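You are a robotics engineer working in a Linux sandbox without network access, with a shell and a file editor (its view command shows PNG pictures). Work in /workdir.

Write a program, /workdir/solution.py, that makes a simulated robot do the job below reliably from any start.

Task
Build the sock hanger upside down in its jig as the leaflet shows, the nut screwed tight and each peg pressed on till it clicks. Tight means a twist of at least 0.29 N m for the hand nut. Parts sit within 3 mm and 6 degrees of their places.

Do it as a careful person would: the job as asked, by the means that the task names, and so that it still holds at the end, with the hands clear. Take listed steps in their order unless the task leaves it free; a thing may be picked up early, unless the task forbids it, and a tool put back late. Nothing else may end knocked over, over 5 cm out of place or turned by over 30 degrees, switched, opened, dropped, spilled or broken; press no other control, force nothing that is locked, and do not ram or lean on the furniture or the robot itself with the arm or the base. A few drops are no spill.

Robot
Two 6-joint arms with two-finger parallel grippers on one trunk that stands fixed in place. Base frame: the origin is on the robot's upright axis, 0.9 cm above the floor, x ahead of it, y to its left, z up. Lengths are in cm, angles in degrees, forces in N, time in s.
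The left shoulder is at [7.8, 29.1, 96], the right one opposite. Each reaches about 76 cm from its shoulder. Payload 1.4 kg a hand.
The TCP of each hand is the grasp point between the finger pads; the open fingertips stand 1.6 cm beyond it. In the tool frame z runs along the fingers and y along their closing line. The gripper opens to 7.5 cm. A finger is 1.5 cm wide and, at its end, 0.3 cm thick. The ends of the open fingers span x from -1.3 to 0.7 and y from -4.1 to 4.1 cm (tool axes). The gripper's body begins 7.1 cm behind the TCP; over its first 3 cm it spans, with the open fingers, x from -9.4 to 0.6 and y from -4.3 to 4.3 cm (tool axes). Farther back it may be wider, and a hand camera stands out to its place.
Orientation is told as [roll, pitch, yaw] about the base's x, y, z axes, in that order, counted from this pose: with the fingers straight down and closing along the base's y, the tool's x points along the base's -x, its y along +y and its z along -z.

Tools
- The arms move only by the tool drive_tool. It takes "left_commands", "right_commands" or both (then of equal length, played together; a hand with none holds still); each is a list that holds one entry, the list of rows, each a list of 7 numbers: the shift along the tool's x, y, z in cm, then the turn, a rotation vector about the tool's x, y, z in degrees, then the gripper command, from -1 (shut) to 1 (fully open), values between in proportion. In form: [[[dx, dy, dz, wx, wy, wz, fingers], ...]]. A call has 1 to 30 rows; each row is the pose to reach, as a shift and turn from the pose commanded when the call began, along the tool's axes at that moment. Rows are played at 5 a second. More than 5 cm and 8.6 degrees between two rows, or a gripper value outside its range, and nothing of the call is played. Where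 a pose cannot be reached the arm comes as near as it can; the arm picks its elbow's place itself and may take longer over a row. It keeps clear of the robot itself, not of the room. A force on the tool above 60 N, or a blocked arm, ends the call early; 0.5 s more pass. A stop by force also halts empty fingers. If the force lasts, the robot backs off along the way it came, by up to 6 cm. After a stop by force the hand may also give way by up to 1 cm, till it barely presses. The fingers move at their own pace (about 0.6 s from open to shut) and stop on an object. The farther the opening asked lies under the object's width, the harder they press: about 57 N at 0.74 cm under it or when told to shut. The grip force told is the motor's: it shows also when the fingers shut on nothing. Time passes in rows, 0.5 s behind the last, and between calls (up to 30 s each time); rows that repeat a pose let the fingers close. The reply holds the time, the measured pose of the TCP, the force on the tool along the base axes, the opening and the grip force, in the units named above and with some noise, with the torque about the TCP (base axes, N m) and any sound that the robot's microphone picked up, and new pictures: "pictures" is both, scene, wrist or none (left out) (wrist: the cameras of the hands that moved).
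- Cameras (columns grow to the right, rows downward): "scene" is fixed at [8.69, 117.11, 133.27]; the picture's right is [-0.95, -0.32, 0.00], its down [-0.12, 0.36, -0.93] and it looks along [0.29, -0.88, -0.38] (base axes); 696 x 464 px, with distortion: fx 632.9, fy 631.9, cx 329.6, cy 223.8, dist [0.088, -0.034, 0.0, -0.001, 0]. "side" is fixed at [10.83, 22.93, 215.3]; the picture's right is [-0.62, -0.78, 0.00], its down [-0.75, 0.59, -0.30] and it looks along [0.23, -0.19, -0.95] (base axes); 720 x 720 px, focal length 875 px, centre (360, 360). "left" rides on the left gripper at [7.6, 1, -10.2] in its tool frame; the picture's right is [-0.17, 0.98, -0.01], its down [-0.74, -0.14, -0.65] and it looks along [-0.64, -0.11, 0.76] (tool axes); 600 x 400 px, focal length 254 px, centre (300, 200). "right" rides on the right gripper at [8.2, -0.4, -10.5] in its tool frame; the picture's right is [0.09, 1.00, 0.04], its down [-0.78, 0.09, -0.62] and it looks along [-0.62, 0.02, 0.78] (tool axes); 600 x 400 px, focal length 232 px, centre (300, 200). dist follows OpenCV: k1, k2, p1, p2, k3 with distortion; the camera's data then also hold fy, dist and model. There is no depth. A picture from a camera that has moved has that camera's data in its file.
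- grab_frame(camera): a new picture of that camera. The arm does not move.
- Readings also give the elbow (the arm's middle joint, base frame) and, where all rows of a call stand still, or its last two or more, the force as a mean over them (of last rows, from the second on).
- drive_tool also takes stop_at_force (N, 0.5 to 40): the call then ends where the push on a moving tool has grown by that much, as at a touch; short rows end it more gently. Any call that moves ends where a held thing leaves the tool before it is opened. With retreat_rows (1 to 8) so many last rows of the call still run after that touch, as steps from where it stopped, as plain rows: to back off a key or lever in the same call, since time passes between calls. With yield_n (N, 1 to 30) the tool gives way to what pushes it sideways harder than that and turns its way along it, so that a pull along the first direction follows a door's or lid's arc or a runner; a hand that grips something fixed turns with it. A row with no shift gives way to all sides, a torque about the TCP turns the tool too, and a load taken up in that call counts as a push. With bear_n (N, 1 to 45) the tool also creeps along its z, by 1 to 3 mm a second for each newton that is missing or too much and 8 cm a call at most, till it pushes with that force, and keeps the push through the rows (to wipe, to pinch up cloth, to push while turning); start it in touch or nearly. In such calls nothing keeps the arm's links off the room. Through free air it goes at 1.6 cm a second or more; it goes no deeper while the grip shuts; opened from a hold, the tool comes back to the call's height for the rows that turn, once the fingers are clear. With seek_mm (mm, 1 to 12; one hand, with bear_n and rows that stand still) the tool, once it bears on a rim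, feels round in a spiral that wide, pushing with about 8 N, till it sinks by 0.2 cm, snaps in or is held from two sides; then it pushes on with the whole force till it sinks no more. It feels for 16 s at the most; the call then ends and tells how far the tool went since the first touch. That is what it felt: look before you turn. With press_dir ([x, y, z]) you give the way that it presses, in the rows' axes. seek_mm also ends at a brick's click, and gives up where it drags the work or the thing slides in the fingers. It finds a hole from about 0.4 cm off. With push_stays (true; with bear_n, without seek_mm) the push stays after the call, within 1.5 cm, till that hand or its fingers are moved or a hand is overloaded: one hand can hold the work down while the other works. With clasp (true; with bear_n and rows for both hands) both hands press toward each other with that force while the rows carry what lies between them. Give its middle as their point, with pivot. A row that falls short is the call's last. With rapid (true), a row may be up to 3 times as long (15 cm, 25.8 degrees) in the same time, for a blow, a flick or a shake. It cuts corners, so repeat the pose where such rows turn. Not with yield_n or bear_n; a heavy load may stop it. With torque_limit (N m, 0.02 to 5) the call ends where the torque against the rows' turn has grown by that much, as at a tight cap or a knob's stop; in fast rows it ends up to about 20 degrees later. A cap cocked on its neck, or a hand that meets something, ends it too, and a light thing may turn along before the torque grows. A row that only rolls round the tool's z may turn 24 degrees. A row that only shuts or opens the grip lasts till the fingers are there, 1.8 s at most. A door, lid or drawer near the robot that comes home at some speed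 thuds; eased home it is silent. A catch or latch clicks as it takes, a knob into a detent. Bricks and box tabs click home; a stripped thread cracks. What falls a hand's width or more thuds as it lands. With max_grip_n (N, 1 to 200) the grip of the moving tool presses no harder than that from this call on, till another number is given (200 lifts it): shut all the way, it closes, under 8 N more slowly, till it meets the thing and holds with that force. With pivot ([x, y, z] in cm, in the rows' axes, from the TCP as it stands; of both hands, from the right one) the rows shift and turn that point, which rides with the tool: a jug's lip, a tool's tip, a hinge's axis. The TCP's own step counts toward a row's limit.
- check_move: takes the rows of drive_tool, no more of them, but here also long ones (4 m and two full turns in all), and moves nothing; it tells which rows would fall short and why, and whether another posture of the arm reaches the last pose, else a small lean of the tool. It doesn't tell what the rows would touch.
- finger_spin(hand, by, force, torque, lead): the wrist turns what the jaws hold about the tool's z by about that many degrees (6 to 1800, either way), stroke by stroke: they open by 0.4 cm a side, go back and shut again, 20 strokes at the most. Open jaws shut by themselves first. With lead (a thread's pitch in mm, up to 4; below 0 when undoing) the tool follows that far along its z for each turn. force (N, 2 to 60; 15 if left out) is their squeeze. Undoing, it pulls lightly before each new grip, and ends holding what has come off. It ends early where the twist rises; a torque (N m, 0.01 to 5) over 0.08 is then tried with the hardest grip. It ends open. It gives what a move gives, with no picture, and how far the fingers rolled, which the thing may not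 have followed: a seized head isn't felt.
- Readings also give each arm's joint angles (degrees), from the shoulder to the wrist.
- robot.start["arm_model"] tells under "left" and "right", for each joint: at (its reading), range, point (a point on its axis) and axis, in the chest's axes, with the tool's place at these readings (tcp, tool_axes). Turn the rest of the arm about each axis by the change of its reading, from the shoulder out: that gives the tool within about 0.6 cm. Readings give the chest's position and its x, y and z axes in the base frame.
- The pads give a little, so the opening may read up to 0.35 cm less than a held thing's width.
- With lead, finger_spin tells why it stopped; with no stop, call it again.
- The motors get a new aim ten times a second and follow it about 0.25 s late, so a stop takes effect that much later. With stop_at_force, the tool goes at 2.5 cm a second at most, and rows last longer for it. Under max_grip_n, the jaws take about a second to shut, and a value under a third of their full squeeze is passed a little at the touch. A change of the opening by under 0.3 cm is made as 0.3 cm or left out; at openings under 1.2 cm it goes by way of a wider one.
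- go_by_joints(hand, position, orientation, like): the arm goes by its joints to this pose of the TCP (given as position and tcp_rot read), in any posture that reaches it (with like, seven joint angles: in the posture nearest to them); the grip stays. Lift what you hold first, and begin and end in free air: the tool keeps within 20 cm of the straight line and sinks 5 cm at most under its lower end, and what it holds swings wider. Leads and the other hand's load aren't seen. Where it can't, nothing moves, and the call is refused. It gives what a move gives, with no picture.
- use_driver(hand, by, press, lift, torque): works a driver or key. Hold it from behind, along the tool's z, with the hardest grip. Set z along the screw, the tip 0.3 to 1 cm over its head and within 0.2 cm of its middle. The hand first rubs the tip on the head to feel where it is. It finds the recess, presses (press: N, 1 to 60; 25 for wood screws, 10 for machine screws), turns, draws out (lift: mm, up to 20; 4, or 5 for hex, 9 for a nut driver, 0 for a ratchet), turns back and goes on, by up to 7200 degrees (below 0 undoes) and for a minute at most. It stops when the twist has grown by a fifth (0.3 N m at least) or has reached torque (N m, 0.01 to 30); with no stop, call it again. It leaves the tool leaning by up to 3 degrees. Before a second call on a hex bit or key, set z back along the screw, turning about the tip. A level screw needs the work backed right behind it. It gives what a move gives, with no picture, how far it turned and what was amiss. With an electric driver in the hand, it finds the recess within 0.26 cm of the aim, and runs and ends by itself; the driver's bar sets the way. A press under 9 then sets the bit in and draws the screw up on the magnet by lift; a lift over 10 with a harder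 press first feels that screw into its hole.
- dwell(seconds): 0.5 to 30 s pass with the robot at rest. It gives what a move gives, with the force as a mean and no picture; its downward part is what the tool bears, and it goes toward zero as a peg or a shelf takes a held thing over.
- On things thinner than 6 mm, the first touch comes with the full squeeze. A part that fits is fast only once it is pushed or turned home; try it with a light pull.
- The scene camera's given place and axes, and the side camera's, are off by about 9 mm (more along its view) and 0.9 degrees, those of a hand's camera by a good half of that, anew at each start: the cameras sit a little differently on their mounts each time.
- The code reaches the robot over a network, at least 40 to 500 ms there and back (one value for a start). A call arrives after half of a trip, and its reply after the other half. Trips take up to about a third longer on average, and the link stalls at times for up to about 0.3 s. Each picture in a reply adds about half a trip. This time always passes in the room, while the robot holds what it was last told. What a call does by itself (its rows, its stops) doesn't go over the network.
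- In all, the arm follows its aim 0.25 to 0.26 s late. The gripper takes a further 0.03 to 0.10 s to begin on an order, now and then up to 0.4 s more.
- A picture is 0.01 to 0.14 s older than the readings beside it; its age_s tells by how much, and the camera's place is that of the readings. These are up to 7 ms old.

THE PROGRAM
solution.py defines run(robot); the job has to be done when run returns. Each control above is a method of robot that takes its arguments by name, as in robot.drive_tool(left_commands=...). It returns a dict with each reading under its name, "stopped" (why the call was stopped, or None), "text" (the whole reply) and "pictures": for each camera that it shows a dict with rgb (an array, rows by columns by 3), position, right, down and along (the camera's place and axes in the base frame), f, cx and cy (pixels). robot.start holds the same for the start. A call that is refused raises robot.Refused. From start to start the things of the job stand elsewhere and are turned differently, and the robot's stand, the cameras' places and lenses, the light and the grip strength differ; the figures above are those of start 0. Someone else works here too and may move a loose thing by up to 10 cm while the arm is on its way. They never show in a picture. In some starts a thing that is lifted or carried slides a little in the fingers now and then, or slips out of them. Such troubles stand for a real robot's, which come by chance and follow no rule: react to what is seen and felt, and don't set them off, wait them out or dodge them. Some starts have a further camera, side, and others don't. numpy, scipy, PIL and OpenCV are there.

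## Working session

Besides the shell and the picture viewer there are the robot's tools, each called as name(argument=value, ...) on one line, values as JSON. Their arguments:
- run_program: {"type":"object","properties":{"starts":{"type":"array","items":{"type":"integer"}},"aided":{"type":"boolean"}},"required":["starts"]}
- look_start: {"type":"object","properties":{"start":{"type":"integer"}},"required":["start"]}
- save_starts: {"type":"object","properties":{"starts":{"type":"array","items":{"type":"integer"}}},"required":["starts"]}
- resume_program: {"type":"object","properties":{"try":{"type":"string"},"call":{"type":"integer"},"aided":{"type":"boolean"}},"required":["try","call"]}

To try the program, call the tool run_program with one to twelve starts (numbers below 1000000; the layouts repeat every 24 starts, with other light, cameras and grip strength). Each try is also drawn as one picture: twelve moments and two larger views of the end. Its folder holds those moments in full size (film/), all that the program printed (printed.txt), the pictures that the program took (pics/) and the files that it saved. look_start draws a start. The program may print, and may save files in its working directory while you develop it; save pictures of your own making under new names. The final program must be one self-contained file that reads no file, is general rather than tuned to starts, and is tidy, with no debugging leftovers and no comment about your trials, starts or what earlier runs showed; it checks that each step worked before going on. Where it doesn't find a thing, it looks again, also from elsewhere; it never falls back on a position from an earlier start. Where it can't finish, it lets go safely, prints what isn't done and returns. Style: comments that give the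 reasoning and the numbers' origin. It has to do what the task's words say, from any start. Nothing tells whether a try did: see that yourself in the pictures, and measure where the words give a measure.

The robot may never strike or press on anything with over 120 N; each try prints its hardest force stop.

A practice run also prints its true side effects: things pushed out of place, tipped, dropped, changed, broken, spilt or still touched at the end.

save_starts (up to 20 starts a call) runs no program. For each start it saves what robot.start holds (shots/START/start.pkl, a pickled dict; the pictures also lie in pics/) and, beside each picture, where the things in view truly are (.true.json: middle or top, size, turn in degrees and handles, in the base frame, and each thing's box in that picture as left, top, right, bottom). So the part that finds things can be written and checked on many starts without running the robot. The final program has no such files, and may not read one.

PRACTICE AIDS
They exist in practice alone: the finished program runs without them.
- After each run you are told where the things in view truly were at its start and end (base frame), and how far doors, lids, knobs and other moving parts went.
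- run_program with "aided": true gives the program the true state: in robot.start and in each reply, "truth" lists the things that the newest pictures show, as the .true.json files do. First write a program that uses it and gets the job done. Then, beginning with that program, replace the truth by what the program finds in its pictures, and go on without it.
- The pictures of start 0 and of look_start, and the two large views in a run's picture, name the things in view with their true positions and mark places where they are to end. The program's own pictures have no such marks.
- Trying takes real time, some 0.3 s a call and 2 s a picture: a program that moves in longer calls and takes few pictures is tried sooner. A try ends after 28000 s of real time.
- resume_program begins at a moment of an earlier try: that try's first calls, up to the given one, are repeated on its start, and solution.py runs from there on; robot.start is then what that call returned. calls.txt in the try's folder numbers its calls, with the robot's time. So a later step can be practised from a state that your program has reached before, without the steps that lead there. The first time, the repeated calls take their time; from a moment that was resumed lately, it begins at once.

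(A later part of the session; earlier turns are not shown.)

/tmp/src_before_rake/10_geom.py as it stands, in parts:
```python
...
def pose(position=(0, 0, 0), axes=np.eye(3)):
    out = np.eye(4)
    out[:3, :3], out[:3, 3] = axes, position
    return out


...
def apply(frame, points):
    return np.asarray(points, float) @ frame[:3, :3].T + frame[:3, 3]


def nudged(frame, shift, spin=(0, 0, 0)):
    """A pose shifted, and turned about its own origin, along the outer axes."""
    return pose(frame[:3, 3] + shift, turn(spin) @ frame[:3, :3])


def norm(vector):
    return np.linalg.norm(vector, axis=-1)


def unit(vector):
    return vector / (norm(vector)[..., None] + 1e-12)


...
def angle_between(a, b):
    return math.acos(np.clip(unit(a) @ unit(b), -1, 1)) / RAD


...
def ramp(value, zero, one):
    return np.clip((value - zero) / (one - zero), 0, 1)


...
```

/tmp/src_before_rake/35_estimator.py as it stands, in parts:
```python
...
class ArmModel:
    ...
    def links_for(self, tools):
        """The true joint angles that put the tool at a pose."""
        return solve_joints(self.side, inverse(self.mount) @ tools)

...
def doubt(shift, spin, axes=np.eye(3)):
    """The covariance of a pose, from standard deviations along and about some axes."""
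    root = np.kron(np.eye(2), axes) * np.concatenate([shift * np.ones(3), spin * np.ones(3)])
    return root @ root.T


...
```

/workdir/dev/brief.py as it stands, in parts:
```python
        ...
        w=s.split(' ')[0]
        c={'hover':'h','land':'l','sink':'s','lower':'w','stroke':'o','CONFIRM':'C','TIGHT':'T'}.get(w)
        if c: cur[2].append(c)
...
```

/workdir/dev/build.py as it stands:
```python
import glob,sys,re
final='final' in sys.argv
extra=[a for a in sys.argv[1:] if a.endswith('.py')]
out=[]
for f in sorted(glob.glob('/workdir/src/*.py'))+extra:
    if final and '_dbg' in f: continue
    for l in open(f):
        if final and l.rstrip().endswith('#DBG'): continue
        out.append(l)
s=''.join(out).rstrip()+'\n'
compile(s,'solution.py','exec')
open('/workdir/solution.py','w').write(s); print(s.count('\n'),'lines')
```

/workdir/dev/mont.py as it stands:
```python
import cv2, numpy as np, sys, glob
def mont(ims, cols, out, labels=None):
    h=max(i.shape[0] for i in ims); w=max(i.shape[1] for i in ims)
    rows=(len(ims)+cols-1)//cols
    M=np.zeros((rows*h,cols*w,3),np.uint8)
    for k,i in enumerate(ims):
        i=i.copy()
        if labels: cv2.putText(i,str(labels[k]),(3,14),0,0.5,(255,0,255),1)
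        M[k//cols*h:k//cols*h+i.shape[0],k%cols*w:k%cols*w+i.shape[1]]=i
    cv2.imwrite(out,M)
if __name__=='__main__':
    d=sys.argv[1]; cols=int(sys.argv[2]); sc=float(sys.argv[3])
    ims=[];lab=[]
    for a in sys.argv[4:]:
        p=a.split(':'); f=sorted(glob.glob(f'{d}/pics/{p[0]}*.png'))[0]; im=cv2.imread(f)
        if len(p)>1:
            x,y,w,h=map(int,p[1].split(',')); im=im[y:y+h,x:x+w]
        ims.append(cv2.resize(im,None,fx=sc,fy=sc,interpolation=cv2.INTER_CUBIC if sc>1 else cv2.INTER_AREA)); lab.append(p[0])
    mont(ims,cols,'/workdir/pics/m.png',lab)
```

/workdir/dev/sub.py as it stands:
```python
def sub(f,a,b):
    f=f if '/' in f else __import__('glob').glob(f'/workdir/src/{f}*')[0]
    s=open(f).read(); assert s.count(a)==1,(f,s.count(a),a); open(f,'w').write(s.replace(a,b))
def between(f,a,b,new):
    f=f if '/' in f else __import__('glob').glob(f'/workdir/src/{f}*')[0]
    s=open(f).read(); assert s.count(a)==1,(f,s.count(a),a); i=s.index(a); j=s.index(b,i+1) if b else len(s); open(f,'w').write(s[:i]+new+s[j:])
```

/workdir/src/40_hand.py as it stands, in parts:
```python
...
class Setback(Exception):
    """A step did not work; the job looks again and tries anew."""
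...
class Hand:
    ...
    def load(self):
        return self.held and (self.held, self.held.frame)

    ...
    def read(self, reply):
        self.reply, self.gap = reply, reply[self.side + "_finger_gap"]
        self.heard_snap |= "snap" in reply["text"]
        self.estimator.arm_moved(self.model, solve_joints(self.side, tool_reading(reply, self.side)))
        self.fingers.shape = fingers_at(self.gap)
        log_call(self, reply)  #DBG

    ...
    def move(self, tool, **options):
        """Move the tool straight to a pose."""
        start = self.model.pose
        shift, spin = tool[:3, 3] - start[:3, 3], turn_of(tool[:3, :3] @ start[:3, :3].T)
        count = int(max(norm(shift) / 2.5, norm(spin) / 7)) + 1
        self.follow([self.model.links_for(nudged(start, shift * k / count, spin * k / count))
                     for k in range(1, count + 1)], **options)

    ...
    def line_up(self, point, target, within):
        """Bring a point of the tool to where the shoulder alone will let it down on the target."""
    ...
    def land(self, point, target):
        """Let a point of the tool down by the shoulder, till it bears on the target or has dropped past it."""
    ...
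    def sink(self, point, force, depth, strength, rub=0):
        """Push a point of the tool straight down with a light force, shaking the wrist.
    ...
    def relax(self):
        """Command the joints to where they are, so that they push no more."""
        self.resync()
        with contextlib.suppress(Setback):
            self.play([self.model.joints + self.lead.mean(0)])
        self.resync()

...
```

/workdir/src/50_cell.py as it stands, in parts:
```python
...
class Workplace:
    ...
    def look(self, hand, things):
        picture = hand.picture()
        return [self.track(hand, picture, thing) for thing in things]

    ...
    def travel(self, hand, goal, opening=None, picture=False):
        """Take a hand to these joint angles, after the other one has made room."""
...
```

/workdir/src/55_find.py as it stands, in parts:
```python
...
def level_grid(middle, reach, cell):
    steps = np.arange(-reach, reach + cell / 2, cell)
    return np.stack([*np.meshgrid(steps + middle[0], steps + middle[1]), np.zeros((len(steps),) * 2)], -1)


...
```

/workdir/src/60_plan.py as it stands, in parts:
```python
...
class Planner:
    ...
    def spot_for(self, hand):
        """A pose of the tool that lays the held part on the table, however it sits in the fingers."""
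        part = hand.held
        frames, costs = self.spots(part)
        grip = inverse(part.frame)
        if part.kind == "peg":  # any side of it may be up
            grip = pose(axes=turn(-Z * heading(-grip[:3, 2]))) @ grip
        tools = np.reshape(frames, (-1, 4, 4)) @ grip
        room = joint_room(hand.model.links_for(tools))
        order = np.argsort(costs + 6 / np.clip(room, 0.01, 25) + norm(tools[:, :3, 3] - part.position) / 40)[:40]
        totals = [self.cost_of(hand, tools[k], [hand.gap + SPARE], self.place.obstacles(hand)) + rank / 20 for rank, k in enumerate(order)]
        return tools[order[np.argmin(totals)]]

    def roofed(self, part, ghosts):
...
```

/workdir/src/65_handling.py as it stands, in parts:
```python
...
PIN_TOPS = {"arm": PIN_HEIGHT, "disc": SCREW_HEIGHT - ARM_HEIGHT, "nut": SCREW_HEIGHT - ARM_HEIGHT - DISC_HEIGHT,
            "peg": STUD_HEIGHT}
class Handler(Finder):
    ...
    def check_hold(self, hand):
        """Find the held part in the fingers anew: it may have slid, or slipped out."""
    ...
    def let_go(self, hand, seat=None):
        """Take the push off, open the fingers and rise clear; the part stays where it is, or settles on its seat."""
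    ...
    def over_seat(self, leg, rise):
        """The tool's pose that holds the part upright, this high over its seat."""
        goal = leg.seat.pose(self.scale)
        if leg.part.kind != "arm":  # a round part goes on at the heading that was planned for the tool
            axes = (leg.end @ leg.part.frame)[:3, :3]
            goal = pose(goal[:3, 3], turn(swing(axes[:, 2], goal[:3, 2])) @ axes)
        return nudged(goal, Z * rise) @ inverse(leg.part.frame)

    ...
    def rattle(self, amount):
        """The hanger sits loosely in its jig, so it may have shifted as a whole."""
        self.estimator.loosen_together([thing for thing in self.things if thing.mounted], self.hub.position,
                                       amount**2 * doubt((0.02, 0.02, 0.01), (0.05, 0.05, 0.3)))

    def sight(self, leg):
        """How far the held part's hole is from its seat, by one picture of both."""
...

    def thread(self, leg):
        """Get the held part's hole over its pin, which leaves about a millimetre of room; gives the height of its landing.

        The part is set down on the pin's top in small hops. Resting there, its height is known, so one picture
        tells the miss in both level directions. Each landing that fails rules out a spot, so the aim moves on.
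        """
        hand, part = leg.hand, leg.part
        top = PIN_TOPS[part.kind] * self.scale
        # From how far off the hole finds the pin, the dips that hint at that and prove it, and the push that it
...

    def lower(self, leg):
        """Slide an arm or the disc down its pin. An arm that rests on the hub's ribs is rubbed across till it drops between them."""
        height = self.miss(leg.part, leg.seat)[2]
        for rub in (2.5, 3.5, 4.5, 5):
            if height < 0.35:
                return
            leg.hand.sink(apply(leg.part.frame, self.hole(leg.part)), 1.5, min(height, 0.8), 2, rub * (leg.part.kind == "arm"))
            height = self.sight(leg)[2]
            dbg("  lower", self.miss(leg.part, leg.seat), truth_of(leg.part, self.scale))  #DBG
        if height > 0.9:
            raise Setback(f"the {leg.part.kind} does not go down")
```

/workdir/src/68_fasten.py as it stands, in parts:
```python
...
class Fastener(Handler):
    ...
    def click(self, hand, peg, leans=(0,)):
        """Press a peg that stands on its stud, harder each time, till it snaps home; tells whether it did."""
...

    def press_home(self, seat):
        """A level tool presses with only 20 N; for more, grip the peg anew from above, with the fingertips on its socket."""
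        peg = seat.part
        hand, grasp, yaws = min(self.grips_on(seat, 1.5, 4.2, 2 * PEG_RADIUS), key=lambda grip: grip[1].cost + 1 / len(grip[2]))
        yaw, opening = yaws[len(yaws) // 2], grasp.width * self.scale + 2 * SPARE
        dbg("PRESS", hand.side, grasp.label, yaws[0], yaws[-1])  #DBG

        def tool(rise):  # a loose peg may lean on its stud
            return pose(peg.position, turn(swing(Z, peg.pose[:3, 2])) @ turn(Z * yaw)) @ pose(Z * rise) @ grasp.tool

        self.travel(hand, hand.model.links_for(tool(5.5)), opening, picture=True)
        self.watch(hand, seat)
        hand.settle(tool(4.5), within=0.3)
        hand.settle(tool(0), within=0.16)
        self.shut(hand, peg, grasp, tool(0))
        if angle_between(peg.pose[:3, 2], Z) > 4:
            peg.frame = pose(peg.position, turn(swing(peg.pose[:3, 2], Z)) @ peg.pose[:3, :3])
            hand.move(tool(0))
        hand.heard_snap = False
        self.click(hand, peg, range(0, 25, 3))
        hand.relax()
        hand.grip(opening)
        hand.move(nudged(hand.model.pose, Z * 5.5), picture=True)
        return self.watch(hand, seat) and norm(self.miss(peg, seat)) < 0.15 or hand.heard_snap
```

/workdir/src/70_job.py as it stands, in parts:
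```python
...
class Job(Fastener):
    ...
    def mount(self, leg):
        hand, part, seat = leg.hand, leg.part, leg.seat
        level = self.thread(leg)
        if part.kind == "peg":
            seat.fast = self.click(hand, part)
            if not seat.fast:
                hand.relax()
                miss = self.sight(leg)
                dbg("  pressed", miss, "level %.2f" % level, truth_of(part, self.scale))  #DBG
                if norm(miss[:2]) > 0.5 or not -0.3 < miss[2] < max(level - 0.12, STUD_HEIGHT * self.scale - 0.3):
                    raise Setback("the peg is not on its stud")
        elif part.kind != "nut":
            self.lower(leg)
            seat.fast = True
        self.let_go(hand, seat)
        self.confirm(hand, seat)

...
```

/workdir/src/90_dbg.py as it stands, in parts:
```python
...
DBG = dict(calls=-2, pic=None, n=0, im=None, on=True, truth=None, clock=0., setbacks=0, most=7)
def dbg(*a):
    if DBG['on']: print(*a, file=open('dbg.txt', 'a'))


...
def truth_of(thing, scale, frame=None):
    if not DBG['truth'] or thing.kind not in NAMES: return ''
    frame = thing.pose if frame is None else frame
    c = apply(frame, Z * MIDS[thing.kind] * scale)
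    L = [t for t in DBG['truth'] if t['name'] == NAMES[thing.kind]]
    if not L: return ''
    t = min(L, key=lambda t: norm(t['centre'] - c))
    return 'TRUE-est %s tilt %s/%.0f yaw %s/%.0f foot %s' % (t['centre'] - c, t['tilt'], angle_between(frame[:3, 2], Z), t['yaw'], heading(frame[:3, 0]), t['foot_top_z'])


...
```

```bash
cd /workdir && python - <<'EOF'
exec(open('/workdir/dev/sub.py').read())
between('65','    def thread(self','    def lower(self','''    def landings(self, leg, catch):
        """Set the held part down on its pin, again and again; the hole finds the pin from as far off as catch.

        After each landing near the pin, this gives the part's height over its seat, and the height of the pin's top.
        Resting there, the part's height is known, so one picture tells the miss in both level directions. Each
        landing that fails rules out a spot, so the aim moves on.
        """
        hand, part = leg.hand, leg.part
        top = PIN_TOPS[part.kind] * self.scale
        self.travel(hand, hand.model.links_for(self.over_seat(leg, top + 2.2)), picture=True)
        self.check_hold(hand)
        self.look(hand, [self.jig])
        self.rattle(2)
        self.sight(leg)
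        spots = level_grid((0, 0), 0.6, 0.025).reshape(-1, 3)[:, :2]
        untried, aim, slide, levels, bias = np.ones(len(spots)), np.zeros(2), np.zeros(2), [], np.zeros(3)
        for _ in range(6):
            for _ in range(3):
                hand.move(nudged(self.over_seat(leg, top + 0.6), bias), picture=True)
                miss = self.sight(leg)
                dbg("  hover", miss, truth_of(part, self.scale))  #DBG
                if norm((miss - bias)[:2]) < 0.4 and miss[2] < top + 1.2:
                    break
            for _ in range(6):
                hole = apply(part.frame, self.hole(part))
                target = apply(leg.seat.pose(self.scale), self.hole(part)) + bias + (*(aim - slide), top)
                hand.line_up(hole, target, catch / 2)
                hand.land(hole, target)
                miss = self.push(leg, 2, 2)
                dbg("  land", miss, "want", bias + (*aim, top), truth_of(part, self.scale))  #DBG
                if norm(miss[:2]) < 0.5:
                    yield miss[2], top + bias[2]
                if norm(miss[:2]) > 0.7 or not -0.4 < miss[2] - top < 0.8:
                    break
                ray = unit(target - hand.model.camera[:3, 3])
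                spread = 0.2**2 * np.outer(ray, ray) + np.diag([0.05, 0.05, 0.08])**2  # a picture tells little of range
                gain = spread[2] / spread[2, 2]
                levels.append(miss[2] - top)
                landed = (miss - gain * levels[-1])[:2]
                slide = np.clip(slide + 0.4 * (landed - aim), -0.2, 0.2)
                bias, spread = gain * max(np.median(levels[-4:]), -0.05), (spread - np.outer(gain, spread[2]))[:2, :2]
                untried *= 1 - 0.8 * ramp(norm(spots - landed), 1.4 * catch, 0.6 * catch)
                chance = untried * np.exp(-np.sqrt((spots @ np.linalg.inv(spread) * spots).sum(1)))
                aim = spots[ndimage.gaussian_filter(chance.reshape(49, 49), 26 * catch).argmax()]
                if angle_between(part.pose[:3, 2], Z) > 3.5 or norm(self.miss(part, leg.seat) - miss) > 0.6:
                    break
            short = top + 1 - self.miss(part, leg.seat)[2]
            if short > 0:
                hand.move(nudged(hand.model.pose, Z * short))
        raise Setback(f"the {part.kind} did not find its pin")

    def push(self, leg, force, shaking, depth=0.4, rub=0):
        """Push the held part down lightly; gives its miss after that."""
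        leg.hand.sink(apply(leg.part.frame, self.hole(leg.part)), force, depth, shaking, rub)
        return self.sight(leg)

    def thread(self, leg):
        """Get the held part's hole over its pin, which leaves about a millimetre of room: it is on once it has sunk by 2 mm."""
        for level, top in self.landings(leg, 0.065):
            miss = self.push(leg, 3, 2.5) if 0.06 < top - level < 0.3 else self.miss(leg.part, leg.seat)
            if miss[2] != level: dbg("  sink", miss, truth_of(leg.part, self.scale))  #DBG
            if max(top, level) - miss[2] > 0.22 and norm(miss[:2]) < 0.5:
                return

''')
sub('65','''            leg.hand.sink(apply(leg.part.frame, self.hole(leg.part)), 1.5, min(height, 0.8), 2, rub * (leg.part.kind == "arm"))
            height = self.sight(leg)[2]
''','''            height = self.push(leg, 1.5, 2, min(height, 0.8), rub * (leg.part.kind == "arm"))[2]
''')
sub('68','''    def press_home(self''','''    def clings(self, leg, level):
        """Whether the held peg stays on its stud at a light pull: then the soft arm gives way, or the hanger comes along."""
        hand, seat = leg.hand, leg.seat
        hand.move(nudged(hand.model.pose, Z * 2.4), free=False, picture=True)
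        rise, picture = self.miss(leg.part, seat)[2] - level, hand.picture()
        fit = max((self.fit(hand, picture, seat.base, doubt((0.1, 0.1, 0.7), 2), Z * lift) for lift in (0, rise)), key=lambda fit: fit.merit)
        lift = apply(fit.pose - fit.start, seat.frame[:3, 3] * self.scale)[2] * (fit.support > 0.6)
        dbg("  pull rise %.2f lift %.2f sup %.2f" % (rise, lift, fit.support), truth_of(leg.part, self.scale))  #DBG
        return rise - max(lift, 0) < 0.95

    def plug(self, leg):
        """Get the held peg onto its stud and press it; tells whether it has clicked.

        The socket grips the stud at once. A loose one shows that by giving way to 8 N, a tight one by not lifting off.
        """
        hand, peg = leg.hand, leg.part
        hand.heard_snap = False

        def sunk(miss, height):
            return norm(miss[:2]) < 0.5 and -0.25 < miss[2] < height

        for level, top in self.landings(leg, 0.14):
            landed = hand.model.pose
            if hand.heard_snap or level > -0.25 and sunk(self.push(leg, 8, 2.5), max(top, level) - 0.15):
                dbg("  sink", self.miss(peg, leg.seat), truth_of(peg, self.scale))  #DBG
                if self.click(hand, peg):
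                    return True
                hand.relax()
                if sunk(self.sight(leg), max(top - 0.4, level - 0.25)):
                    dbg("  pressed", self.miss(peg, leg.seat), truth_of(peg, self.scale))  #DBG
                    return False
            if hand.heard_snap or self.clings(leg, level):
                hand.move(landed, free=False)
                return self.click(hand, peg)

    def press_home(self''')
between('70','''        level = self.thread(leg)''','''        self.let_go(hand, seat)''','''        if part.kind == "peg":
            seat.fast = self.plug(leg)
        else:
            self.thread(leg)
        if part.kind in ("arm", "disc"):
            self.lower(leg)
            seat.fast = True
''')
EOF
sed -i "s/'TIGHT':'T'}/'TIGHT':'T','pull':'U','pressed':'p'}/" dev/brief.py; grep -n "def apply" -A3 src/10_geom.py
for p in "13 1070 1110" "8 796 830" "8 1438 1475" "13 1677 1712"; do set -- $p; awk -v a=$2 -v b=$3 '/^   \. t/{t=substr($2,2)+0} t>=a && t<=b' runs/035_start$1/dbg.txt | awk '/grip<shut/{p=1} p; /SETBACK|hover/{if(p) exit}' | sed 's/TRUE-est/T/; s/  */ /g; s/\[ /[/g; s/lag.*gap/gap/' | cut -c1-140 | grep -v "jig\|hub"; echo; done
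```

```text
43:def apply(frame, points):
44-    return np.asarray(points, float) @ frame[:3, :3].T + frame[:3, 3]
45-
46-
 . t1093.6 l grip<shut<pick [28.81 0.27 76.71] gap 1.76 
 . t1094.8 l move<pick [28.81 0.31 79.86] gap 1.76 
 v341 peg yellow sup 0.45 out 284 shown 1.00 sur 1.5 [-0.03 -0.08 -0.2 0.51 -1.28 0.25 -0. ]
 v341 peg yellow sup 0.44 out 334 shown 1.00 sur 1.0 [-0.01 -0.08 -0.07 -1.57 -0.35 -1.01 -0. ]
 v341 peg yellow sup 0.44 out 264 shown 1.00 sur 1.7 [-0.02 -0.1 -0.22 -0.06 -1.87 -0.28 -0. ]
 v341 peg yellow sup 0.41 out 312 shown 1.00 sur 1.5 [-0.05 -0.09 -0.47 1.01 -0.09 0.01 -0. ]
 v341 peg yellow sup 0.46 out 309 shown 1.00 sur 1.0 [-0.03 -0.1 -0.63 0.57 -0.74 -1.06 -0. ]
 v341 peg yellow sup 0.44 out 264 shown 1.00 sur 1.7 [-0.02 -0.1 -0.22 -0.06 -1.87 -0.28 -0. ]
SETBACK the peg sits oddly in the fingers

 . t814.5 r grip<shut<pick [49.83 12.97 75.36] gap 1.37 
 . t816.0 r move<pick [50.16 13.29 80.04] gap 1.37 
 v329 arm teal sup 0.68 out 405 shown 0.82 sur 1.4 [-0.08 -0.11 -0.07 -1.34 -0.08 1.21 0. ]
 v329 arm teal sup 0.66 out 405 shown 0.81 sur 1.0 [-0.09 -0.09 -0.07 -1.23 -0.06 1.36 0. ]
 v329 arm teal sup 0.64 out 405 shown 0.81 sur 0.9 [-0.09 -0.08 -0.07 -1.19 -0.11 1.33 0. ]
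 v329 arm teal sup 0.68 out 405 shown 0.82 sur 1.4 [-0.08 -0.11 -0.07 -1.34 -0.08 1.21 0. ]
 lifted gap 1.37 T [0.19 0.14 -0.15] tilt 2/2 yaw -149.0/-149 foot [77.6, 80.0]
 . t820.1 r travel<thread [47.93 -14.02 85.95] gap 1.37 
 v330 arm teal sup 0.41 out 413 shown 0.80 sur 2.1 [-0.07 -0.01 0.1 0.56 -0.12 -0.02 0. ]
 v330 arm teal sup 0.36 out 416 shown 0.80 sur 1.1 [-0.1 -0.05 0.21 0.81 -0.58 -0.03 -0. ]
 v330 arm teal sup 0.36 out 414 shown 0.79 sur 0.7 [-0.1 -0.05 0.21 0.81 -0.66 -0.08 -0. ]
 v330 arm teal sup 0.41 out 413 shown 0.80 sur 2.1 [-0.07 -0.01 0.1 0.56 -0.12 -0.02 0. ]
SETBACK the arm sits oddly in the fingers

 . t1449.4 r grip<shut<pick [51.3 -48.67 75.12] gap 1.03 
 . t1450.7 r move<pick [51.71 -48.9 79.31] gap 1.03 
 v402 peg yellow sup 0.86 out 86 shown 0.52 sur 0.5 [-0.01 0.01 0.01 -1.14 0.37 0.45 0. ]
 v402 peg yellow sup 0.65 out 85 shown 0.53 sur 0.8 [-0.01 0.01 0.03 -1.03 2.55 -0.73 0. ]
 v402 peg yellow sup 0.86 out 86 shown 0.51 sur 0.5 [-0.01 0.01 0.02 -1.18 0.3 0.44 0. ]
 v402 peg yellow sup 0.85 out 87 shown 0.51 sur 0.5 [-0.03 -0.01 0.02 -1.2 0.32 0.47 0. ]
 v402 peg yellow sup 0.80 out 94 shown 0.57 sur 0.6 [-0.2 -0.11 0.07 -1.17 0.21 0.68 0. ]
 v402 peg yellow sup 0.86 out 86 shown 0.51 sur 0.5 [-0.01 0.01 0.02 -1.18 0.3 0.44 0. ]
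 lifted gap 1.03 T [0.39 0.05 -0.29] tilt 93/93 yaw -171.0/-179 foot [77.1, 79.0]
 . t1455.7 r travel<thread [54.4 -26.81 90.47] gap 1.03 
 . t1458.4 r travel<thread [57.2 -18.27 88.1 ] gap 1.03 
 v403 peg yellow sup 0.35 out 87 shown 0.53 sur 1.2 [0.01 0.02 0.02 0.52 -0.05 -0.08 0. ]
 v403 peg yellow sup 0.23 out 88 shown 0.46 sur 1.1 [0.02 0.03 -0.03 0.22 0.07 0.45 -0. ]
 v403 peg yellow sup 0.38 out 91 shown 0.56 sur 1.5 [0.04 0.08 0.03 1.33 -0.37 -0.04 -0. ]
 v403 peg yellow sup 0.38 out 93 shown 0.58 sur 0.9 [0.06 0.09 0.13 1.66 -0.81 -0.2 0. ]
 v403 peg yellow sup 0.42 out 98 shown 0.64 sur 1.2 [0.08 0.07 0.33 1.81 -1.44 -0.54 0. ]
 v403 peg yellow sup 0.38 out 91 shown 0.56 sur 1.5 [0.04 0.08 0.03 1.33 -0.37 -0.04 -0. ]
SETBACK the peg sits oddly in the fingers

 . t1690.8 r grip<shut<pick [64.95 -32.43 76.04] gap 1.1 ['stops so far: 2']
 . t1692.0 r move<pick [65.3 -32.44 80.21] gap 1.1 ['stops so far: 2']
 v460 peg blue sup 0.98 out 128 shown 0.80 sur 3.2 [-0.06 -0.03 -0.39 -2.65 7.33 0.23 0. ]
 v460 peg blue sup 0.87 out 116 shown 0.80 sur 3.5 [-0.08 -0.04 -0.42 -3.31 7.54 -0.24 0. ]
 v460 peg blue sup 0.96 out 128 shown 0.79 sur 3.0 [-0.05 -0.02 -0.39 -2.65 7.37 0.27 0. ]
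 v460 peg blue sup 0.98 out 129 shown 0.82 sur 1.8 [-0.11 -0.05 -0.4 -2.66 7.53 0.28 0. ]
 v460 peg blue sup 0.97 out 129 shown 0.84 sur 1.0 [-0.26 -0.12 -0.38 -2.71 7.54 0.16 0. ]
 v460 peg blue sup 0.96 out 128 shown 0.79 sur 3.0 [-0.05 -0.02 -0.39 -2.65 7.37 0.27 0. ]
 lifted gap 1.1 
 . t1697.4 r travel<thread [36.24 2.46 97.34] gap 1.09 ['stops so far: 2']
 . t1699.5 r travel<thread [31.96 4.77 90.04] gap 1.09 ['stops so far: 2']
 v461 peg blue sup 0.62 out 120 shown 0.83 sur 1.4 [-0.01 0.01 0. -0.1 -0.06 -1.1 0. ]
 v461 peg blue sup 0.68 out 113 shown 0.82 sur 1.6 [0.05 0.03 0.02 0.09 -0.53 -0.78 0. ]
 v461 peg blue sup 0.69 out 119 shown 0.82 sur 1.6 [0.02 0.08 -0. 0.5 -0.14 -1.22 -0. ]
 v461 peg blue sup 0.72 out 126 shown 0.83 sur 1.4 [-0.01 0.11 0.06 0.8 0.12 -1.31 0. ]
 v461 peg blue sup 0.69 out 126 shown 0.83 sur 1.2 [-0.01 0.09 0.27 0.72 0.06 -1.14 -0. ]
 v461 peg blue sup 0.69 out 119 shown 0.82 sur 1.6 [0.02 0.08 -0. 0.5 -0.14 -1.22 -0. ]
 v463 peg blue sup 0.80 out 120 shown 0.84 sur 1.2 [0.02 0.05 0. 0.42 -0.29 -0.94 0. ]
 v463 arm teal sup 0.63 out 110 shown 0.28 sur 1.3 [0.08 -0.04 -0.02 0. -0.01 0.21 -0. ]
 v463 disc orange sup 1.00 out 22 shown 0.11 sur 1.0 [0.01 -0.03 0.03 0.03 0.02 -0.08 -0. ]
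 v463 peg blue sup 0.90 out 105 shown 0.70 sur 1.3 [0.06 -0.05 -0.06 0.19 0.2 0.15 0. ]
 v463 peg yellow sup 0.94 out 138 shown 1.00 sur 2.1 [0.01 -0. 0.08 0.16 0.32 -0.03 0. ]
 v463 arm teal sup 0.96 out 191 shown 0.63 sur 0.9 [0. 0.01 0.03 0.02 -0.06 0.08 0. ]
 v463 peg yellow sup 0.89 out 72 shown 0.49 sur 2.5 [0.04 -0.03 -0. 0.55 0.65 -0.07 0. ]
 . t1700.8 r move<thread [31.93 4.65 88.29] gap 1.09 ['stops so far: 2']
 v464 peg blue sup 0.80 out 122 shown 0.83 sur 0.8 [-0. 0.03 -0.01 0.21 -0.02 -0.33 -0. ]
 v464 arm teal sup 0.77 out 113 shown 0.26 sur 2.2 [-0.06 -0.18 -0.07 -0.17 0.18 0.21 -0. ]
 v464 peg blue sup 0.94 out 62 shown 0.30 sur 2.5 [0.06 -0.09 -0.21 -0.12 0.27 -0.06 -0. ]
 v464 peg yellow sup 0.98 out 148 shown 1.00 sur 2.0 [-0.02 -0.03 -0.08 0.08 0.29 -0.12 0. ]
 v464 arm teal sup 0.97 out 188 shown 0.59 sur 0.8 [-0.01 0.01 -0.01 0.02 -0.01 -0.03 0. ]
 v464 peg yellow sup 0.86 out 77 shown 0.51 sur 1.1 [-0.01 -0.01 -0.02 0.28 0.16 -0.03 -0. ]
 hover [0.02 0.35 1.48] T [0.83 -0.57 -0.09] tilt 9/1 yaw -60.0/28 foot [84.6, 90.4]
```

```bash
cd /workdir && cat dev/v.py; python - <<'EOF'
import cv2,numpy as np
T=[]
for r,n in (('13',341),('8',329),('8',330),('8',402),('8',403),('13',460),('13',461),('13',464)):
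    im=cv2.imread(f'runs/035_start{r}/v/{n:03d}.jpg')
    s=300 if n in(329,330,341) else 120
    T.append(cv2.resize(im[400-s:400+s,600-s:600+s],(400,400),interpolation=cv2.INTER_CUBIC))
cv2.imwrite('pics/m.png',np.vstack([np.hstack(T[:4]),np.hstack(T[4:])]))
EOF
```

```text
import sys,cv2,glob; sys.path.insert(0,'/workdir/dev')
from mont import mont
# v.py cols scale run:idx[:x,y,w,h] ...   (crop in the picture's own pixels)
cols=int(sys.argv[1]); sc=float(sys.argv[2]); ims=[];lab=[];run=None;crop=None
for a in sys.argv[3:]:
    if '_' in a: run=glob.glob(f'/workdir/runs/*{a.replace("_","_start")}')[0]; continue
    if ',' in a: crop=[2*int(v) for v in a.split(',')]; continue
    im=cv2.imread(f'{run}/v/{int(a):03d}.jpg')
    if crop: x,y,w,h=crop; im=im[y:y+h,x:x+w]
    ims.append(cv2.resize(im,None,fx=sc/2,fy=sc/2,interpolation=cv2.INTER_CUBIC if sc>2 else cv2.INTER_AREA)); lab.append(run[-11:]+' '+a)
mont(ims,cols,'/workdir/pics/m.png',lab)
```

View /workdir/pics/m.png

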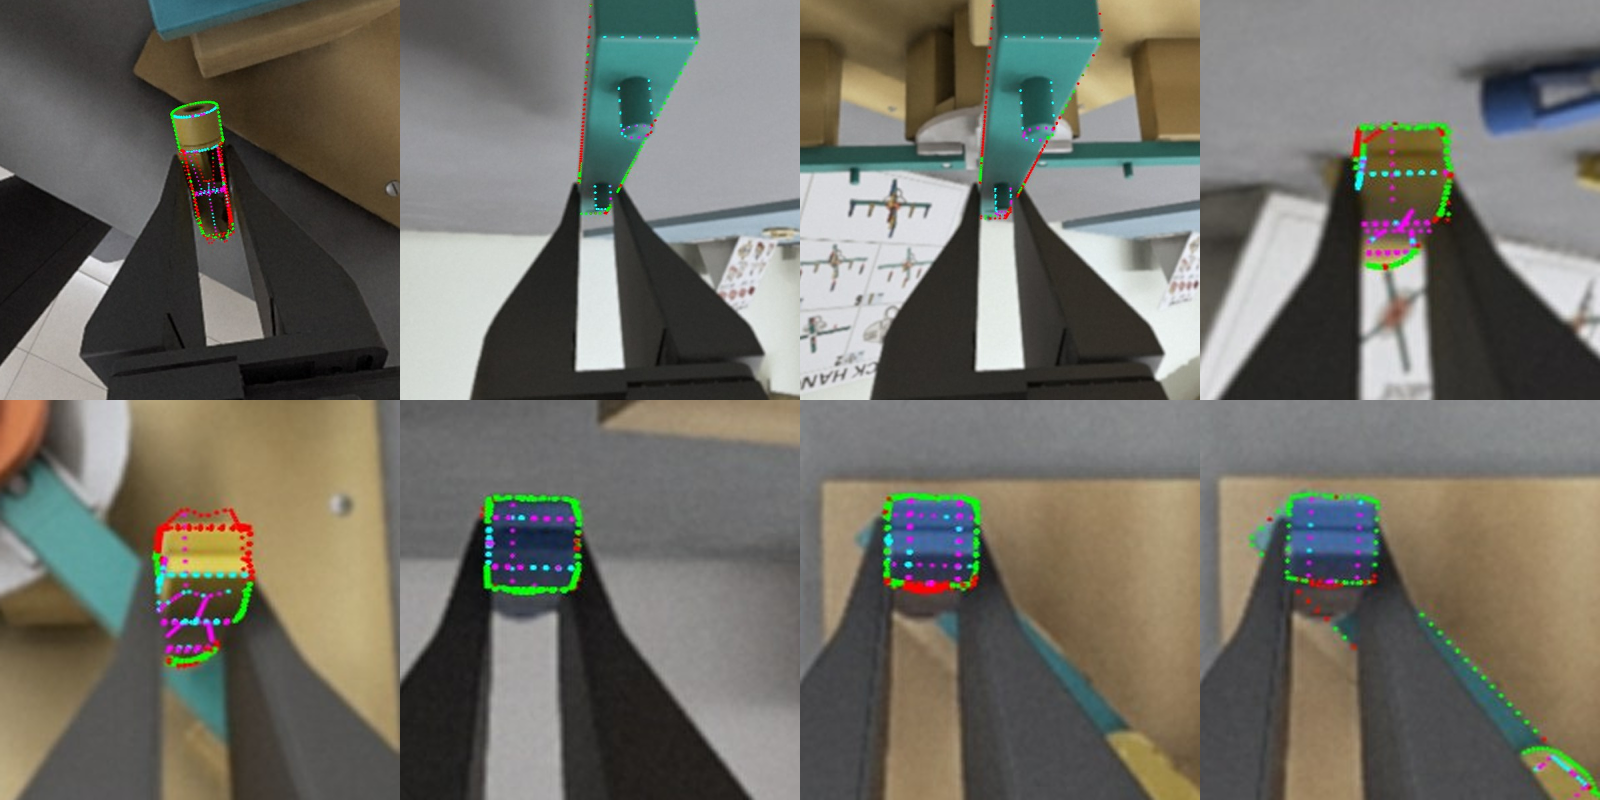

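```bash
cd /workdir && python - <<'EOF'
exec(open('/workdir/dev/sub.py').read())
between('68','    def clings(self','    def press_home(self','''    def clings(self, leg):
        """Whether the held peg stays on its stud at a light pull: then the soft arm gives way, or the hanger comes along."""
        hand, seat = leg.hand, leg.seat
        hand.relax()
        before = self.miss(leg.part, seat)
        hand.move(nudged(hand.model.pose, Z * 2.5), free=False, picture=True)
        rise, picture = self.miss(leg.part, seat)[2] - before[2], hand.picture()
        fit = max((self.fit(hand, picture, seat.base, doubt((0.1, 0.1, 0.7), 2), Z * lift) for lift in (0, rise)), key=lambda fit: fit.merit)
        lift = apply(fit.pose - fit.start, seat.frame[:3, 3] * self.scale)[2] * (fit.support > 0.6)
        dbg("  pull rise %.2f lift %.2f sup %.2f" % (rise, lift, fit.support), truth_of(leg.part, self.scale))  #DBG
        return norm(before[:2]) < 0.6 and rise - max(lift, 0) < 1.3

    def plug(self, leg):
        """Get the held peg onto its stud and press it; tells whether it has clicked.

        The socket grips the stud at once. A loose one shows that by giving way to 8 N, a tight one by not lifting off.
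        """
        hand, peg, landed = leg.hand, leg.part, None
        hand.heard_snap = False

        def sunk(miss, height):
            return norm(miss[:2]) < 0.5 and -0.25 < miss[2] < height

        try:
            for level, top in self.landings(leg, 0.14):
                landed = hand.model.pose
                if hand.heard_snap or level > -0.25 and sunk(self.push(leg, 8, 2.5), max(top, level) - 0.15):
                    dbg("  sink", self.miss(peg, leg.seat), truth_of(peg, self.scale))  #DBG
                    if self.click(hand, peg):
                        return True
                    hand.relax()
                    if sunk(self.sight(leg), max(top - 0.4, level - 0.25)):
                        dbg("  pressed", self.miss(peg, leg.seat), truth_of(peg, self.scale))  #DBG
                        return False
                if hand.heard_snap or self.clings(leg):
                    break
        except Setback:
            if landed is None or not (hand.heard_snap or self.clings(leg)):  # or else the hanger would be carried off
                raise
        if not hand.heard_snap:
            hand.move(landed, free=False)
        return self.click(hand, peg)

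''')
sub('90','most=7','most=14')
EOF
python dev/build.py; python - <<'EOF'
import json,glob,collections
c=collections.Counter()
for f in glob.glob('/workdir/shots/*/pics/*.true.json'):
    d=json.load(open(f)); d=d if isinstance(d,list) else d.get('things',d)
    for t in d: c[t['name'],10*round(t.get('tilt',0)/10)]+=1
print(sorted(c.items()))
EOF
```

```text
2722 lines
[(('clamp disc', 0), 160), (('hand nut', 0), 160), (('hanger arm', 0), 640), (('hanger hub', 0), 120), (('pin board', 0), 40), (('swivel peg', 70), 8), (('swivel peg', 80), 24), (('swivel peg', 90), 1324), (('swivel peg', 100), 28), (('swivel peg', 110), 56)]
```

run_program(starts=[10,5,9,11,14,16], aided=true)

```text
start 10: the program ran to its end; ended at 1671 s after 908 calls; force stops 0; side effects: none; picture: runs/036_start10/film.png
truly, at the start (base frame, cm): hanger arm middle [44.3, 32.3, 75.6], turned 70.0 degrees; hanger arm middle [51.9, 39.2, 75.6], turned -46.0 degrees; hanger arm middle [33.4, 34.8, 75.6], turned 90.0 degrees; hanger arm middle [41.8, 21.1, 75.6], turned 173.0 degrees; clamp disc middle [65.4, 28.6, 75.0], turned -70.0 degrees; swivel peg middle [59.9, 5.2, 76.2], turned -99.0 degrees; swivel peg middle [64.4, -30.4, 75.3], turned -77.0 degrees; swivel peg middle [42.4, -13.2, 75.3], turned -144.0 degrees; swivel peg middle [38.7, -10.8, 75.3], turned -18.0 degrees; swivel peg middle [53.8, -17.9, 76.1], turned 177.0 degrees; swivel peg middle [60.6, -15.0, 75.8], turned 5.0 degrees; swivel peg middle [44.4, 1.7, 76.2], turned -45.0 degrees; swivel peg middle [59.0, -9.6, 75.3], turned 83.0 degrees; hand nut middle [46.9, -34.8, 75.8], turned -169.0 degrees; swivel peg middle [45.6, -22.0, 76.1], turned 106.0 degrees; hanger hub middle [51.5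, 5.6, 80.3], turned -88.0 degrees
truly, at the end (base frame, cm): hanger arm middle [57.7, -0.4, 83.0], turned -43.0 degrees; hanger arm middle [57.5, 11.8, 83.0], turned 46.0 degrees; hanger arm middle [45.1, 11.5, 83.0], turned 136.0 degrees; hanger arm middle [45.4, -0.8, 83.0], turned -134.0 degrees; clamp disc middle [51.4, 5.5, 83.5], turned -88.0 degrees; swivel peg middle [45.7, 11.0, 85.8], turned -31.0 degrees; swivel peg middle [62.0, -4.3, 85.8], turned 26.0 degrees; swivel peg middle [46.0, -0.2, 85.8], turned 150.0 degrees; swivel peg middle [61.4, 16.0, 85.8], turned 164.0 degrees; swivel peg middle [57.2, 0.1, 85.8], turned -89.0 degrees; swivel peg middle [41.0, 15.5, 85.8], turned 75.0 degrees; swivel peg middle [56.9, 11.2, 85.8], turned 155.0 degrees; swivel peg middle [41.4, -4.9, 85.8], turned 106.0 degrees; hand nut middle [51.5, 5.5, 85.2], turned -13.0 degrees; swivel peg middle [51.5, 5.5, 88.2], turned -177.0 degrees
The sock hanger is built: the nut is tight and every peg is home.

start 5: the program ran to its end; ended at 1579 s after 961 calls; force stops 0; side effects: none; picture: runs/036_start5/film.png
truly, at the start (base frame, cm): hanger arm middle [21.6, 17.2, 74.8], turned -89.0 degrees; hanger arm middle [32.6, 8.6, 74.8], turned 7.0 degrees; hanger arm middle [39.1, 17.3, 74.8], turned -62.0 degrees; hanger arm middle [32.3, 27.8, 74.8], turned -90.0 degrees; clamp disc middle [55.8, -14.6, 74.1], turned -15.0 degrees; swivel peg middle [27.6, -40.9, 74.9], turned 177.0 degrees; swivel peg middle [56.8, -20.9, 74.5], turned 29.0 degrees; swivel peg middle [42.1, -36.6, 75.4], turned -56.0 degrees; swivel peg middle [53.5, -33.9, 74.5], turned -70.0 degrees; swivel peg middle [25.9, -14.6, 75.4], turned 179.0 degrees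; swivel peg middle [26.5, -8.9, 75.5], turned -97.0 degrees; swivel peg middle [31.6, -50.7, 74.5], turned -101.0 degrees; swivel peg middle [47.3, -33.6, 74.9], turned 11.0 degrees; hand nut middle [26.3, -0.3, 76.0], turned 60.0 degrees; swivel peg middle [42.8, -40.8, 75.4], turned -24.0 degrees; hanger hub middle [38.9, -7.7, 79.9], turned -91.0 degrees
truly, at the end (base frame, cm): hanger arm middle [32.5, -0.8, 82.8], turned 133.0 degrees; hanger arm middle [32.1, -14.0, 82.8], turned -138.0 degrees; hanger arm middle [45.4, -14.5, 82.8], turned -47.0 degrees; hanger arm middle [45.9, -1.3, 82.8], turned 42.0 degrees; clamp disc middle [39.0, -7.6, 83.3], turned 13.0 degrees; swivel peg middle [33.1, -1.4, 85.7], turned 58.0 degrees; swivel peg middle [27.4, -18.2, 85.7], turned 106.0 degrees; swivel peg middle [32.7, -13.5, 85.7], turned 116.0 degrees; swivel peg middle [50.5, 2.8, 85.8], turned -78.0 degrees; swivel peg middle [45.3, -1.8, 85.7], turned 120.0 degrees; swivel peg middle [49.7, -19.0, 85.8], turned 103.0 degrees; swivel peg middle [44.8, -13.9, 85.8], turned -139.0 degrees; swivel peg middle [28.2, 3.7, 85.7], turned 106.0 degrees; hand nut middle [39.0, -7.6, 85.1], turned 166.0 degrees; swivel peg middle [39.0, -7.7, 88.3], turned 179.0 degrees; pin board middle [37.3, -36.2, 74.5], turned -92.0 degrees
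The sock hanger is built: the nut is tight and every peg is home.

start 9: the program ran to its end; ended at 1313 s after 765 calls; force stops 0; side effects: none; picture: runs/036_start9/film.png
truly, at the start (base frame, cm): hanger arm middle [32.9, 45.0, 74.5], turned -73.0 degrees; hanger arm middle [29.9, 28.4, 74.5], turned -96.0 degrees; hanger arm middle [43.0, 38.5, 74.5], turned -73.0 degrees; hanger arm middle [49.2, 32.7, 74.5], turned -74.0 degrees; clamp disc middle [62.0, 47.6, 73.9], turned 17.0 degrees; swivel peg middle [64.9, -23.0, 74.2], turned 147.0 degrees; swivel peg middle [63.0, 17.4, 74.2], turned 114.0 degrees; swivel peg middle [65.4, -5.3, 74.2], turned -64.0 degrees; swivel peg middle [30.8, 12.7, 74.2], turned -103.0 degrees; swivel peg middle [45.0, -16.0, 75.0], turned -78.0 degrees; swivel peg middle [34.7, 0.3, 74.2], turned 8.0 degrees; swivel peg middle [49.1, -31.0, 74.2], turned 88.0 degrees; swivel peg middle [63.7, -12.6, 74.2], turned 86.0 degrees; hand nut middle [50.5, 4.2, 75.6], turned -116.0 degrees; swivel peg middle [49.0, -10.8, 75.0], turned -126.0 degrees; hanger hub middle [48.9, 11.8, 79.2], turned -79.0 degrees
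truly, at the end (base frame, cm): hanger arm middle [43.9, 4.7, 81.9], turned -125.0 degrees; hanger arm middle [41.7, 16.8, 81.9], turned 145.0 degrees; hanger arm middle [53.6, 19.2, 81.9], turned 58.0 degrees; hanger arm middle [56.0, 7.0, 81.9], turned -34.0 degrees; clamp disc middle [48.8, 11.9, 82.4], turned -77.0 degrees; swivel peg middle [42.3, 16.4, 84.6], turned -155.0 degrees; swivel peg middle [37.0, 20.1, 84.6], turned -138.0 degrees; swivel peg middle [44.4, 5.3, 84.6], turned 159.0 degrees; swivel peg middle [56.7, 24.0, 84.7], turned 148.0 degrees; swivel peg middle [53.2, 18.5, 84.6], turned -152.0 degrees; swivel peg middle [60.8, 3.7, 84.7], turned -64.0 degrees; swivel peg middle [55.4, 7.4, 84.6], turned -139.0 degrees; swivel peg middle [40.6, -0.1, 84.6], turned 113.0 degrees; hand nut middle [48.9, 11.9, 84.1], turned 164.0 degrees; swivel peg middle [48.9, 11.7, 87.0], turned -75.0 degrees
The sock hanger is built: the nut is tight and every peg is home.

start 11: the program crashed; ended at 3012 s after 1666 calls; force stops 1, the hardest at 60 N; side effects: hanger hub was pushed out of place; hanger blue is still touched; picture: runs/036_start11/film.png
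truly, at the start (base frame, cm): hanger arm middle [30.8, 11.1, 74.7], turned -82.0 degrees; hanger arm middle [35.0, 14.6, 74.7], turned -83.0 degrees; hanger arm middle [52.6, 20.1, 74.7], turned 63.0 degrees; hanger arm middle [60.9, 10.5, 74.7], turned -17.0 degrees; clamp disc middle [31.8, 26.5, 74.1], turned -97.0 degrees; swivel peg middle [28.0, -10.6, 74.4], turned 105.0 degrees; swivel peg middle [58.8, -43.1, 74.4], turned -171.0 degrees; swivel peg middle [50.2, -46.3, 74.4], turned 163.0 degrees; swivel peg middle [62.5, -5.6, 74.4], turned 121.0 degrees; swivel peg middle [38.4, -8.8, 75.3], turned -44.0 degrees; swivel peg middle [31.6, -27.7, 74.4], turned -116.0 degrees; swivel peg middle [59.7, -36.1, 74.4], turned -84.0 degrees; swivel peg middle [38.5, -33.2, 75.2], turned 53.0 degrees; hand nut middle [40.1, -49.0, 74.9], turned 94.0 degrees; swivel peg middle [59.4, -21.6, 74.8], turned -64.0 degrees; hanger hub middle [46.8, -7.6, 79.5], turned -88.0 degrees
truly, at the end (base frame, cm): hanger arm middle [54.8, 5.5, 77.5], turned 30.0 degrees; hanger arm middle [53.6, -4.4, 84.3], turned -45.0 degrees; hanger arm middle [41.0, -2.8, 84.4], turned -150.0 degrees; hanger arm middle [42.5, 7.3, 77.6], turned 132.0 degrees; clamp disc middle [48.0, 1.7, 81.4], turned -31.0 degrees; swivel peg middle [53.3, -2.4, 86.3], turned -171.0 degrees; swivel peg middle [36.0, -17.0, 88.4], turned 104.0 degrees; swivel peg middle [41.9, -0.9, 86.4], turned -80.0 degrees; swivel peg middle [62.5, -5.6, 74.4], turned 121.0 degrees; swivel peg middle [54.4, 6.7, 80.1], turned 121.0 degrees; swivel peg middle [59.7, 9.8, 77.6], turned 147.0 degrees; swivel peg middle [43.2, 8.3, 80.2], turned -52.0 degrees; swivel peg middle [57.7, -6.6, 88.7], turned -178.0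 degrees; hand nut middle [48.1, 2.6, 82.8], turned 113.0 degrees; swivel peg middle [41.8, 12.5, 74.4], turned -6.0 degrees; hanger hub middle [47.7, -0.1, 78.7], turned -97.0 degrees
Traceback (most recent call last):
  File "solution.py", line 2589, in persist
    if step(*arguments):
       ~~~~^^^^^^^^^^^^
  File "solution.py", line 2563, in fill
    self.advance(material, [seat for seat in seats if seat.part is None])
    ~~~~~~~~~~~~^^^^^^^^^^^^^^^^^^^^^^^^^^^^^^^^^^^^^^^^^^^^^^^^^^^^^^^^^
  File "solution.py", line 2546, in advance
    self.carry(leg)
    ~~~~~~~~~~^^^^^
  File "solution.py", line 2482, in carry
    self.mount(leg)
    ~~~~~~~~~~^^^^^
  File "solution.py", line 2467, in mount
    seat.fast = self.plug(leg)
                ~~~~~~~~~^^^^^
  File "solution.py", line 2365, in plug
    for level, top in self.landings(leg, 0.14):
                      ~~~~~~~~~~~~~^^^^^^^^^^^
  File "solution.py", line 2235, in landings
    raise Setback(f"the {part.kind} did not find its pin")
<run_path>.Setback: the peg did not find its pin

During handling of the above exception, another exception occurred:

Traceback (most recent call last):
  File "solution.py", line 2618, in run
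    job.build()
    ~~~~~~~~~^^
  File "solution.py", line 2600, in build
    self.persist(self.fill, material)
    ~~~~~~~~~~~~^^^^^^^^^^^^^^^^^^^^^
  File "solution.py", line 2593, in persist
    dbg("SETBACK", setback); DBG["setbacks"] += 1; assert DBG["setbacks"] < DBG["most"]  #DBG
                                                          ^^^^^^^^^^^^^^^^^^^^^^^^^^^^^
AssertionError

start 14: the program ran to its end; ended at 1711 s after 776 calls; force stops 0; side effects: none; picture: runs/036_start14/film.png
truly, at the start (base frame, cm): hanger arm middle [50.3, 15.5, 75.1], turned -133.0 degrees; hanger arm middle [65.2, 22.5, 75.1], turned 101.0 degrees; hanger arm middle [50.7, 34.6, 75.1], turned -19.0 degrees; hanger arm middle [30.6, 29.7, 75.1], turned -106.0 degrees; clamp disc middle [36.9, 21.4, 74.4], turned 124.0 degrees; swivel peg middle [27.5, -33.5, 75.6], turned 102.0 degrees; swivel peg middle [20.8, -31.5, 74.7], turned -172.0 degrees; swivel peg middle [19.1, -34.5, 74.7], turned -93.0 degrees; swivel peg middle [50.0, -5.2, 75.7], turned 4.0 degrees; swivel peg middle [29.6, -46.3, 74.7], turned 47.0 degrees; swivel peg middle [40.3, -17.0, 75.7], turned -10.0 degrees; swivel peg middle [20.4, -19.1, 74.7], turned 130.0 degrees; swivel peg middle [21.5, 0.7, 74.7], turned -111.0 degrees; hand nut middle [52.8, -19.3, 75.3], turned 47.0 degrees; swivel peg middle [44.5, -21.4, 74.7], turned 96.0 degrees; hanger hub middle [40.4, -3.7, 80.1], turned -101.0 degrees
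truly, at the end (base frame, cm): hanger arm middle [35.4, 4.1, 83.0], turned 123.0 degrees; hanger arm middle [32.7, -8.7, 82.9], turned -147.0 degrees; hanger arm middle [48.2, 1.3, 82.9], turned 32.0 degrees; hanger arm middle [45.6, -11.3, 82.9], turned -55.0 degrees; clamp disc middle [40.4, -3.7, 83.5], turned 92.0 degrees; swivel peg middle [47.5, 0.9, 85.8], turned -179.0 degrees; swivel peg middle [27.5, -12.0, 85.8], turned -149.0 degrees; swivel peg middle [35.8, 3.4, 85.8], turned -161.0 degrees; swivel peg middle [49.1, -16.3, 85.8], turned 170.0 degrees; swivel peg middle [45.1, -10.7, 85.8], turned -133.0 degrees; swivel peg middle [53.4, 4.5, 85.8], turned -102.0 degrees; swivel peg middle [33.3, -8.2, 85.8], turned 123.0 degrees; swivel peg middle [32.0, 9.2, 85.8], turned -101.0 degrees; hand nut middle [40.4, -3.7, 85.2], turned -169.0 degrees; swivel peg middle [40.4, -3.6, 88.3], turned 169.0 degrees; pin board middle [31.8, -31.0, 74.8], turned -101.0 degrees
The sock hanger is built: the nut is tight and every peg is home.

start 16: the program ran to its end; ended at 1234 s after 732 calls; force stops 0; side effects: none; picture: runs/036_start16/film.png
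truly, at the start (base frame, cm): hanger arm middle [29.4, 11.1, 74.1], turned -90.0 degrees; hanger arm middle [50.5, 1.8, 74.1], turned 62.0 degrees; hanger arm middle [38.8, 4.8, 74.1], turned 81.0 degrees; hanger arm middle [53.9, 16.3, 74.1], turned 151.0 degrees; clamp disc middle [26.7, -5.9, 73.5], turned 65.0 degrees; swivel peg middle [25.4, -21.5, 73.8], turned 69.0 degrees; swivel peg middle [30.4, -27.0, 74.7], turned 42.0 degrees; swivel peg middle [22.5, -51.4, 73.8], turned 140.0 degrees; swivel peg middle [27.6, -31.9, 73.8], turned -115.0 degrees; swivel peg middle [54.2, -42.8, 73.8], turned 141.0 degrees; swivel peg middle [54.5, -37.1, 73.8], turned -7.0 degrees; swivel peg middle [45.9, -30.1, 74.8], turned -75.0 degrees; swivel peg middle [24.9, -39.3, 73.8], turned -128.0 degrees; hand nut middle [63.5, -47.0, 74.4], turned -146.0 degrees; swivel peg middle [65.8, -20.0, 73.8], turned -62.0 degrees; hanger hub middle [44.2, -18.3, 79.0], turned -97.0 degrees
truly, at the end (base frame, cm): hanger arm middle [37.1, -23.8, 81.8], turned -142.0 degrees; hanger arm middle [51.2, -12.8, 81.8], turned 38.0 degrees; hanger arm middle [49.7, -25.3, 81.8], turned -51.0 degrees; hanger arm middle [38.7, -11.3, 81.8], turned 128.0 degrees; clamp disc middle [44.2, -18.3, 82.3], turned 54.0 degrees; swivel peg middle [49.2, -24.7, 84.6], turned -143.0 degrees; swivel peg middle [55.8, -9.1, 84.7], turned 112.0 degrees; swivel peg middle [39.2, -11.9, 84.6], turned 129.0 degrees; swivel peg middle [53.4, -29.9, 84.6], turned -172.0 degrees; swivel peg middle [50.6, -13.3, 84.6], turned 128.0 degrees; swivel peg middle [35.0, -6.6, 84.6], turned 97.0 degrees; swivel peg middle [37.7, -23.3, 84.7], turned -97.0 degrees; swivel peg middle [32.4, -27.4, 84.6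], turned -81.0 degrees; hand nut middle [44.2, -18.3, 84.1], turned -110.0 degrees; swivel peg middle [44.2, -18.3, 87.2], turned 172.0 degrees; pin board middle [39.4, -43.5, 73.9], turned -144.0 degrees
The sock hanger is built: the nut is tight and every peg is home.
```

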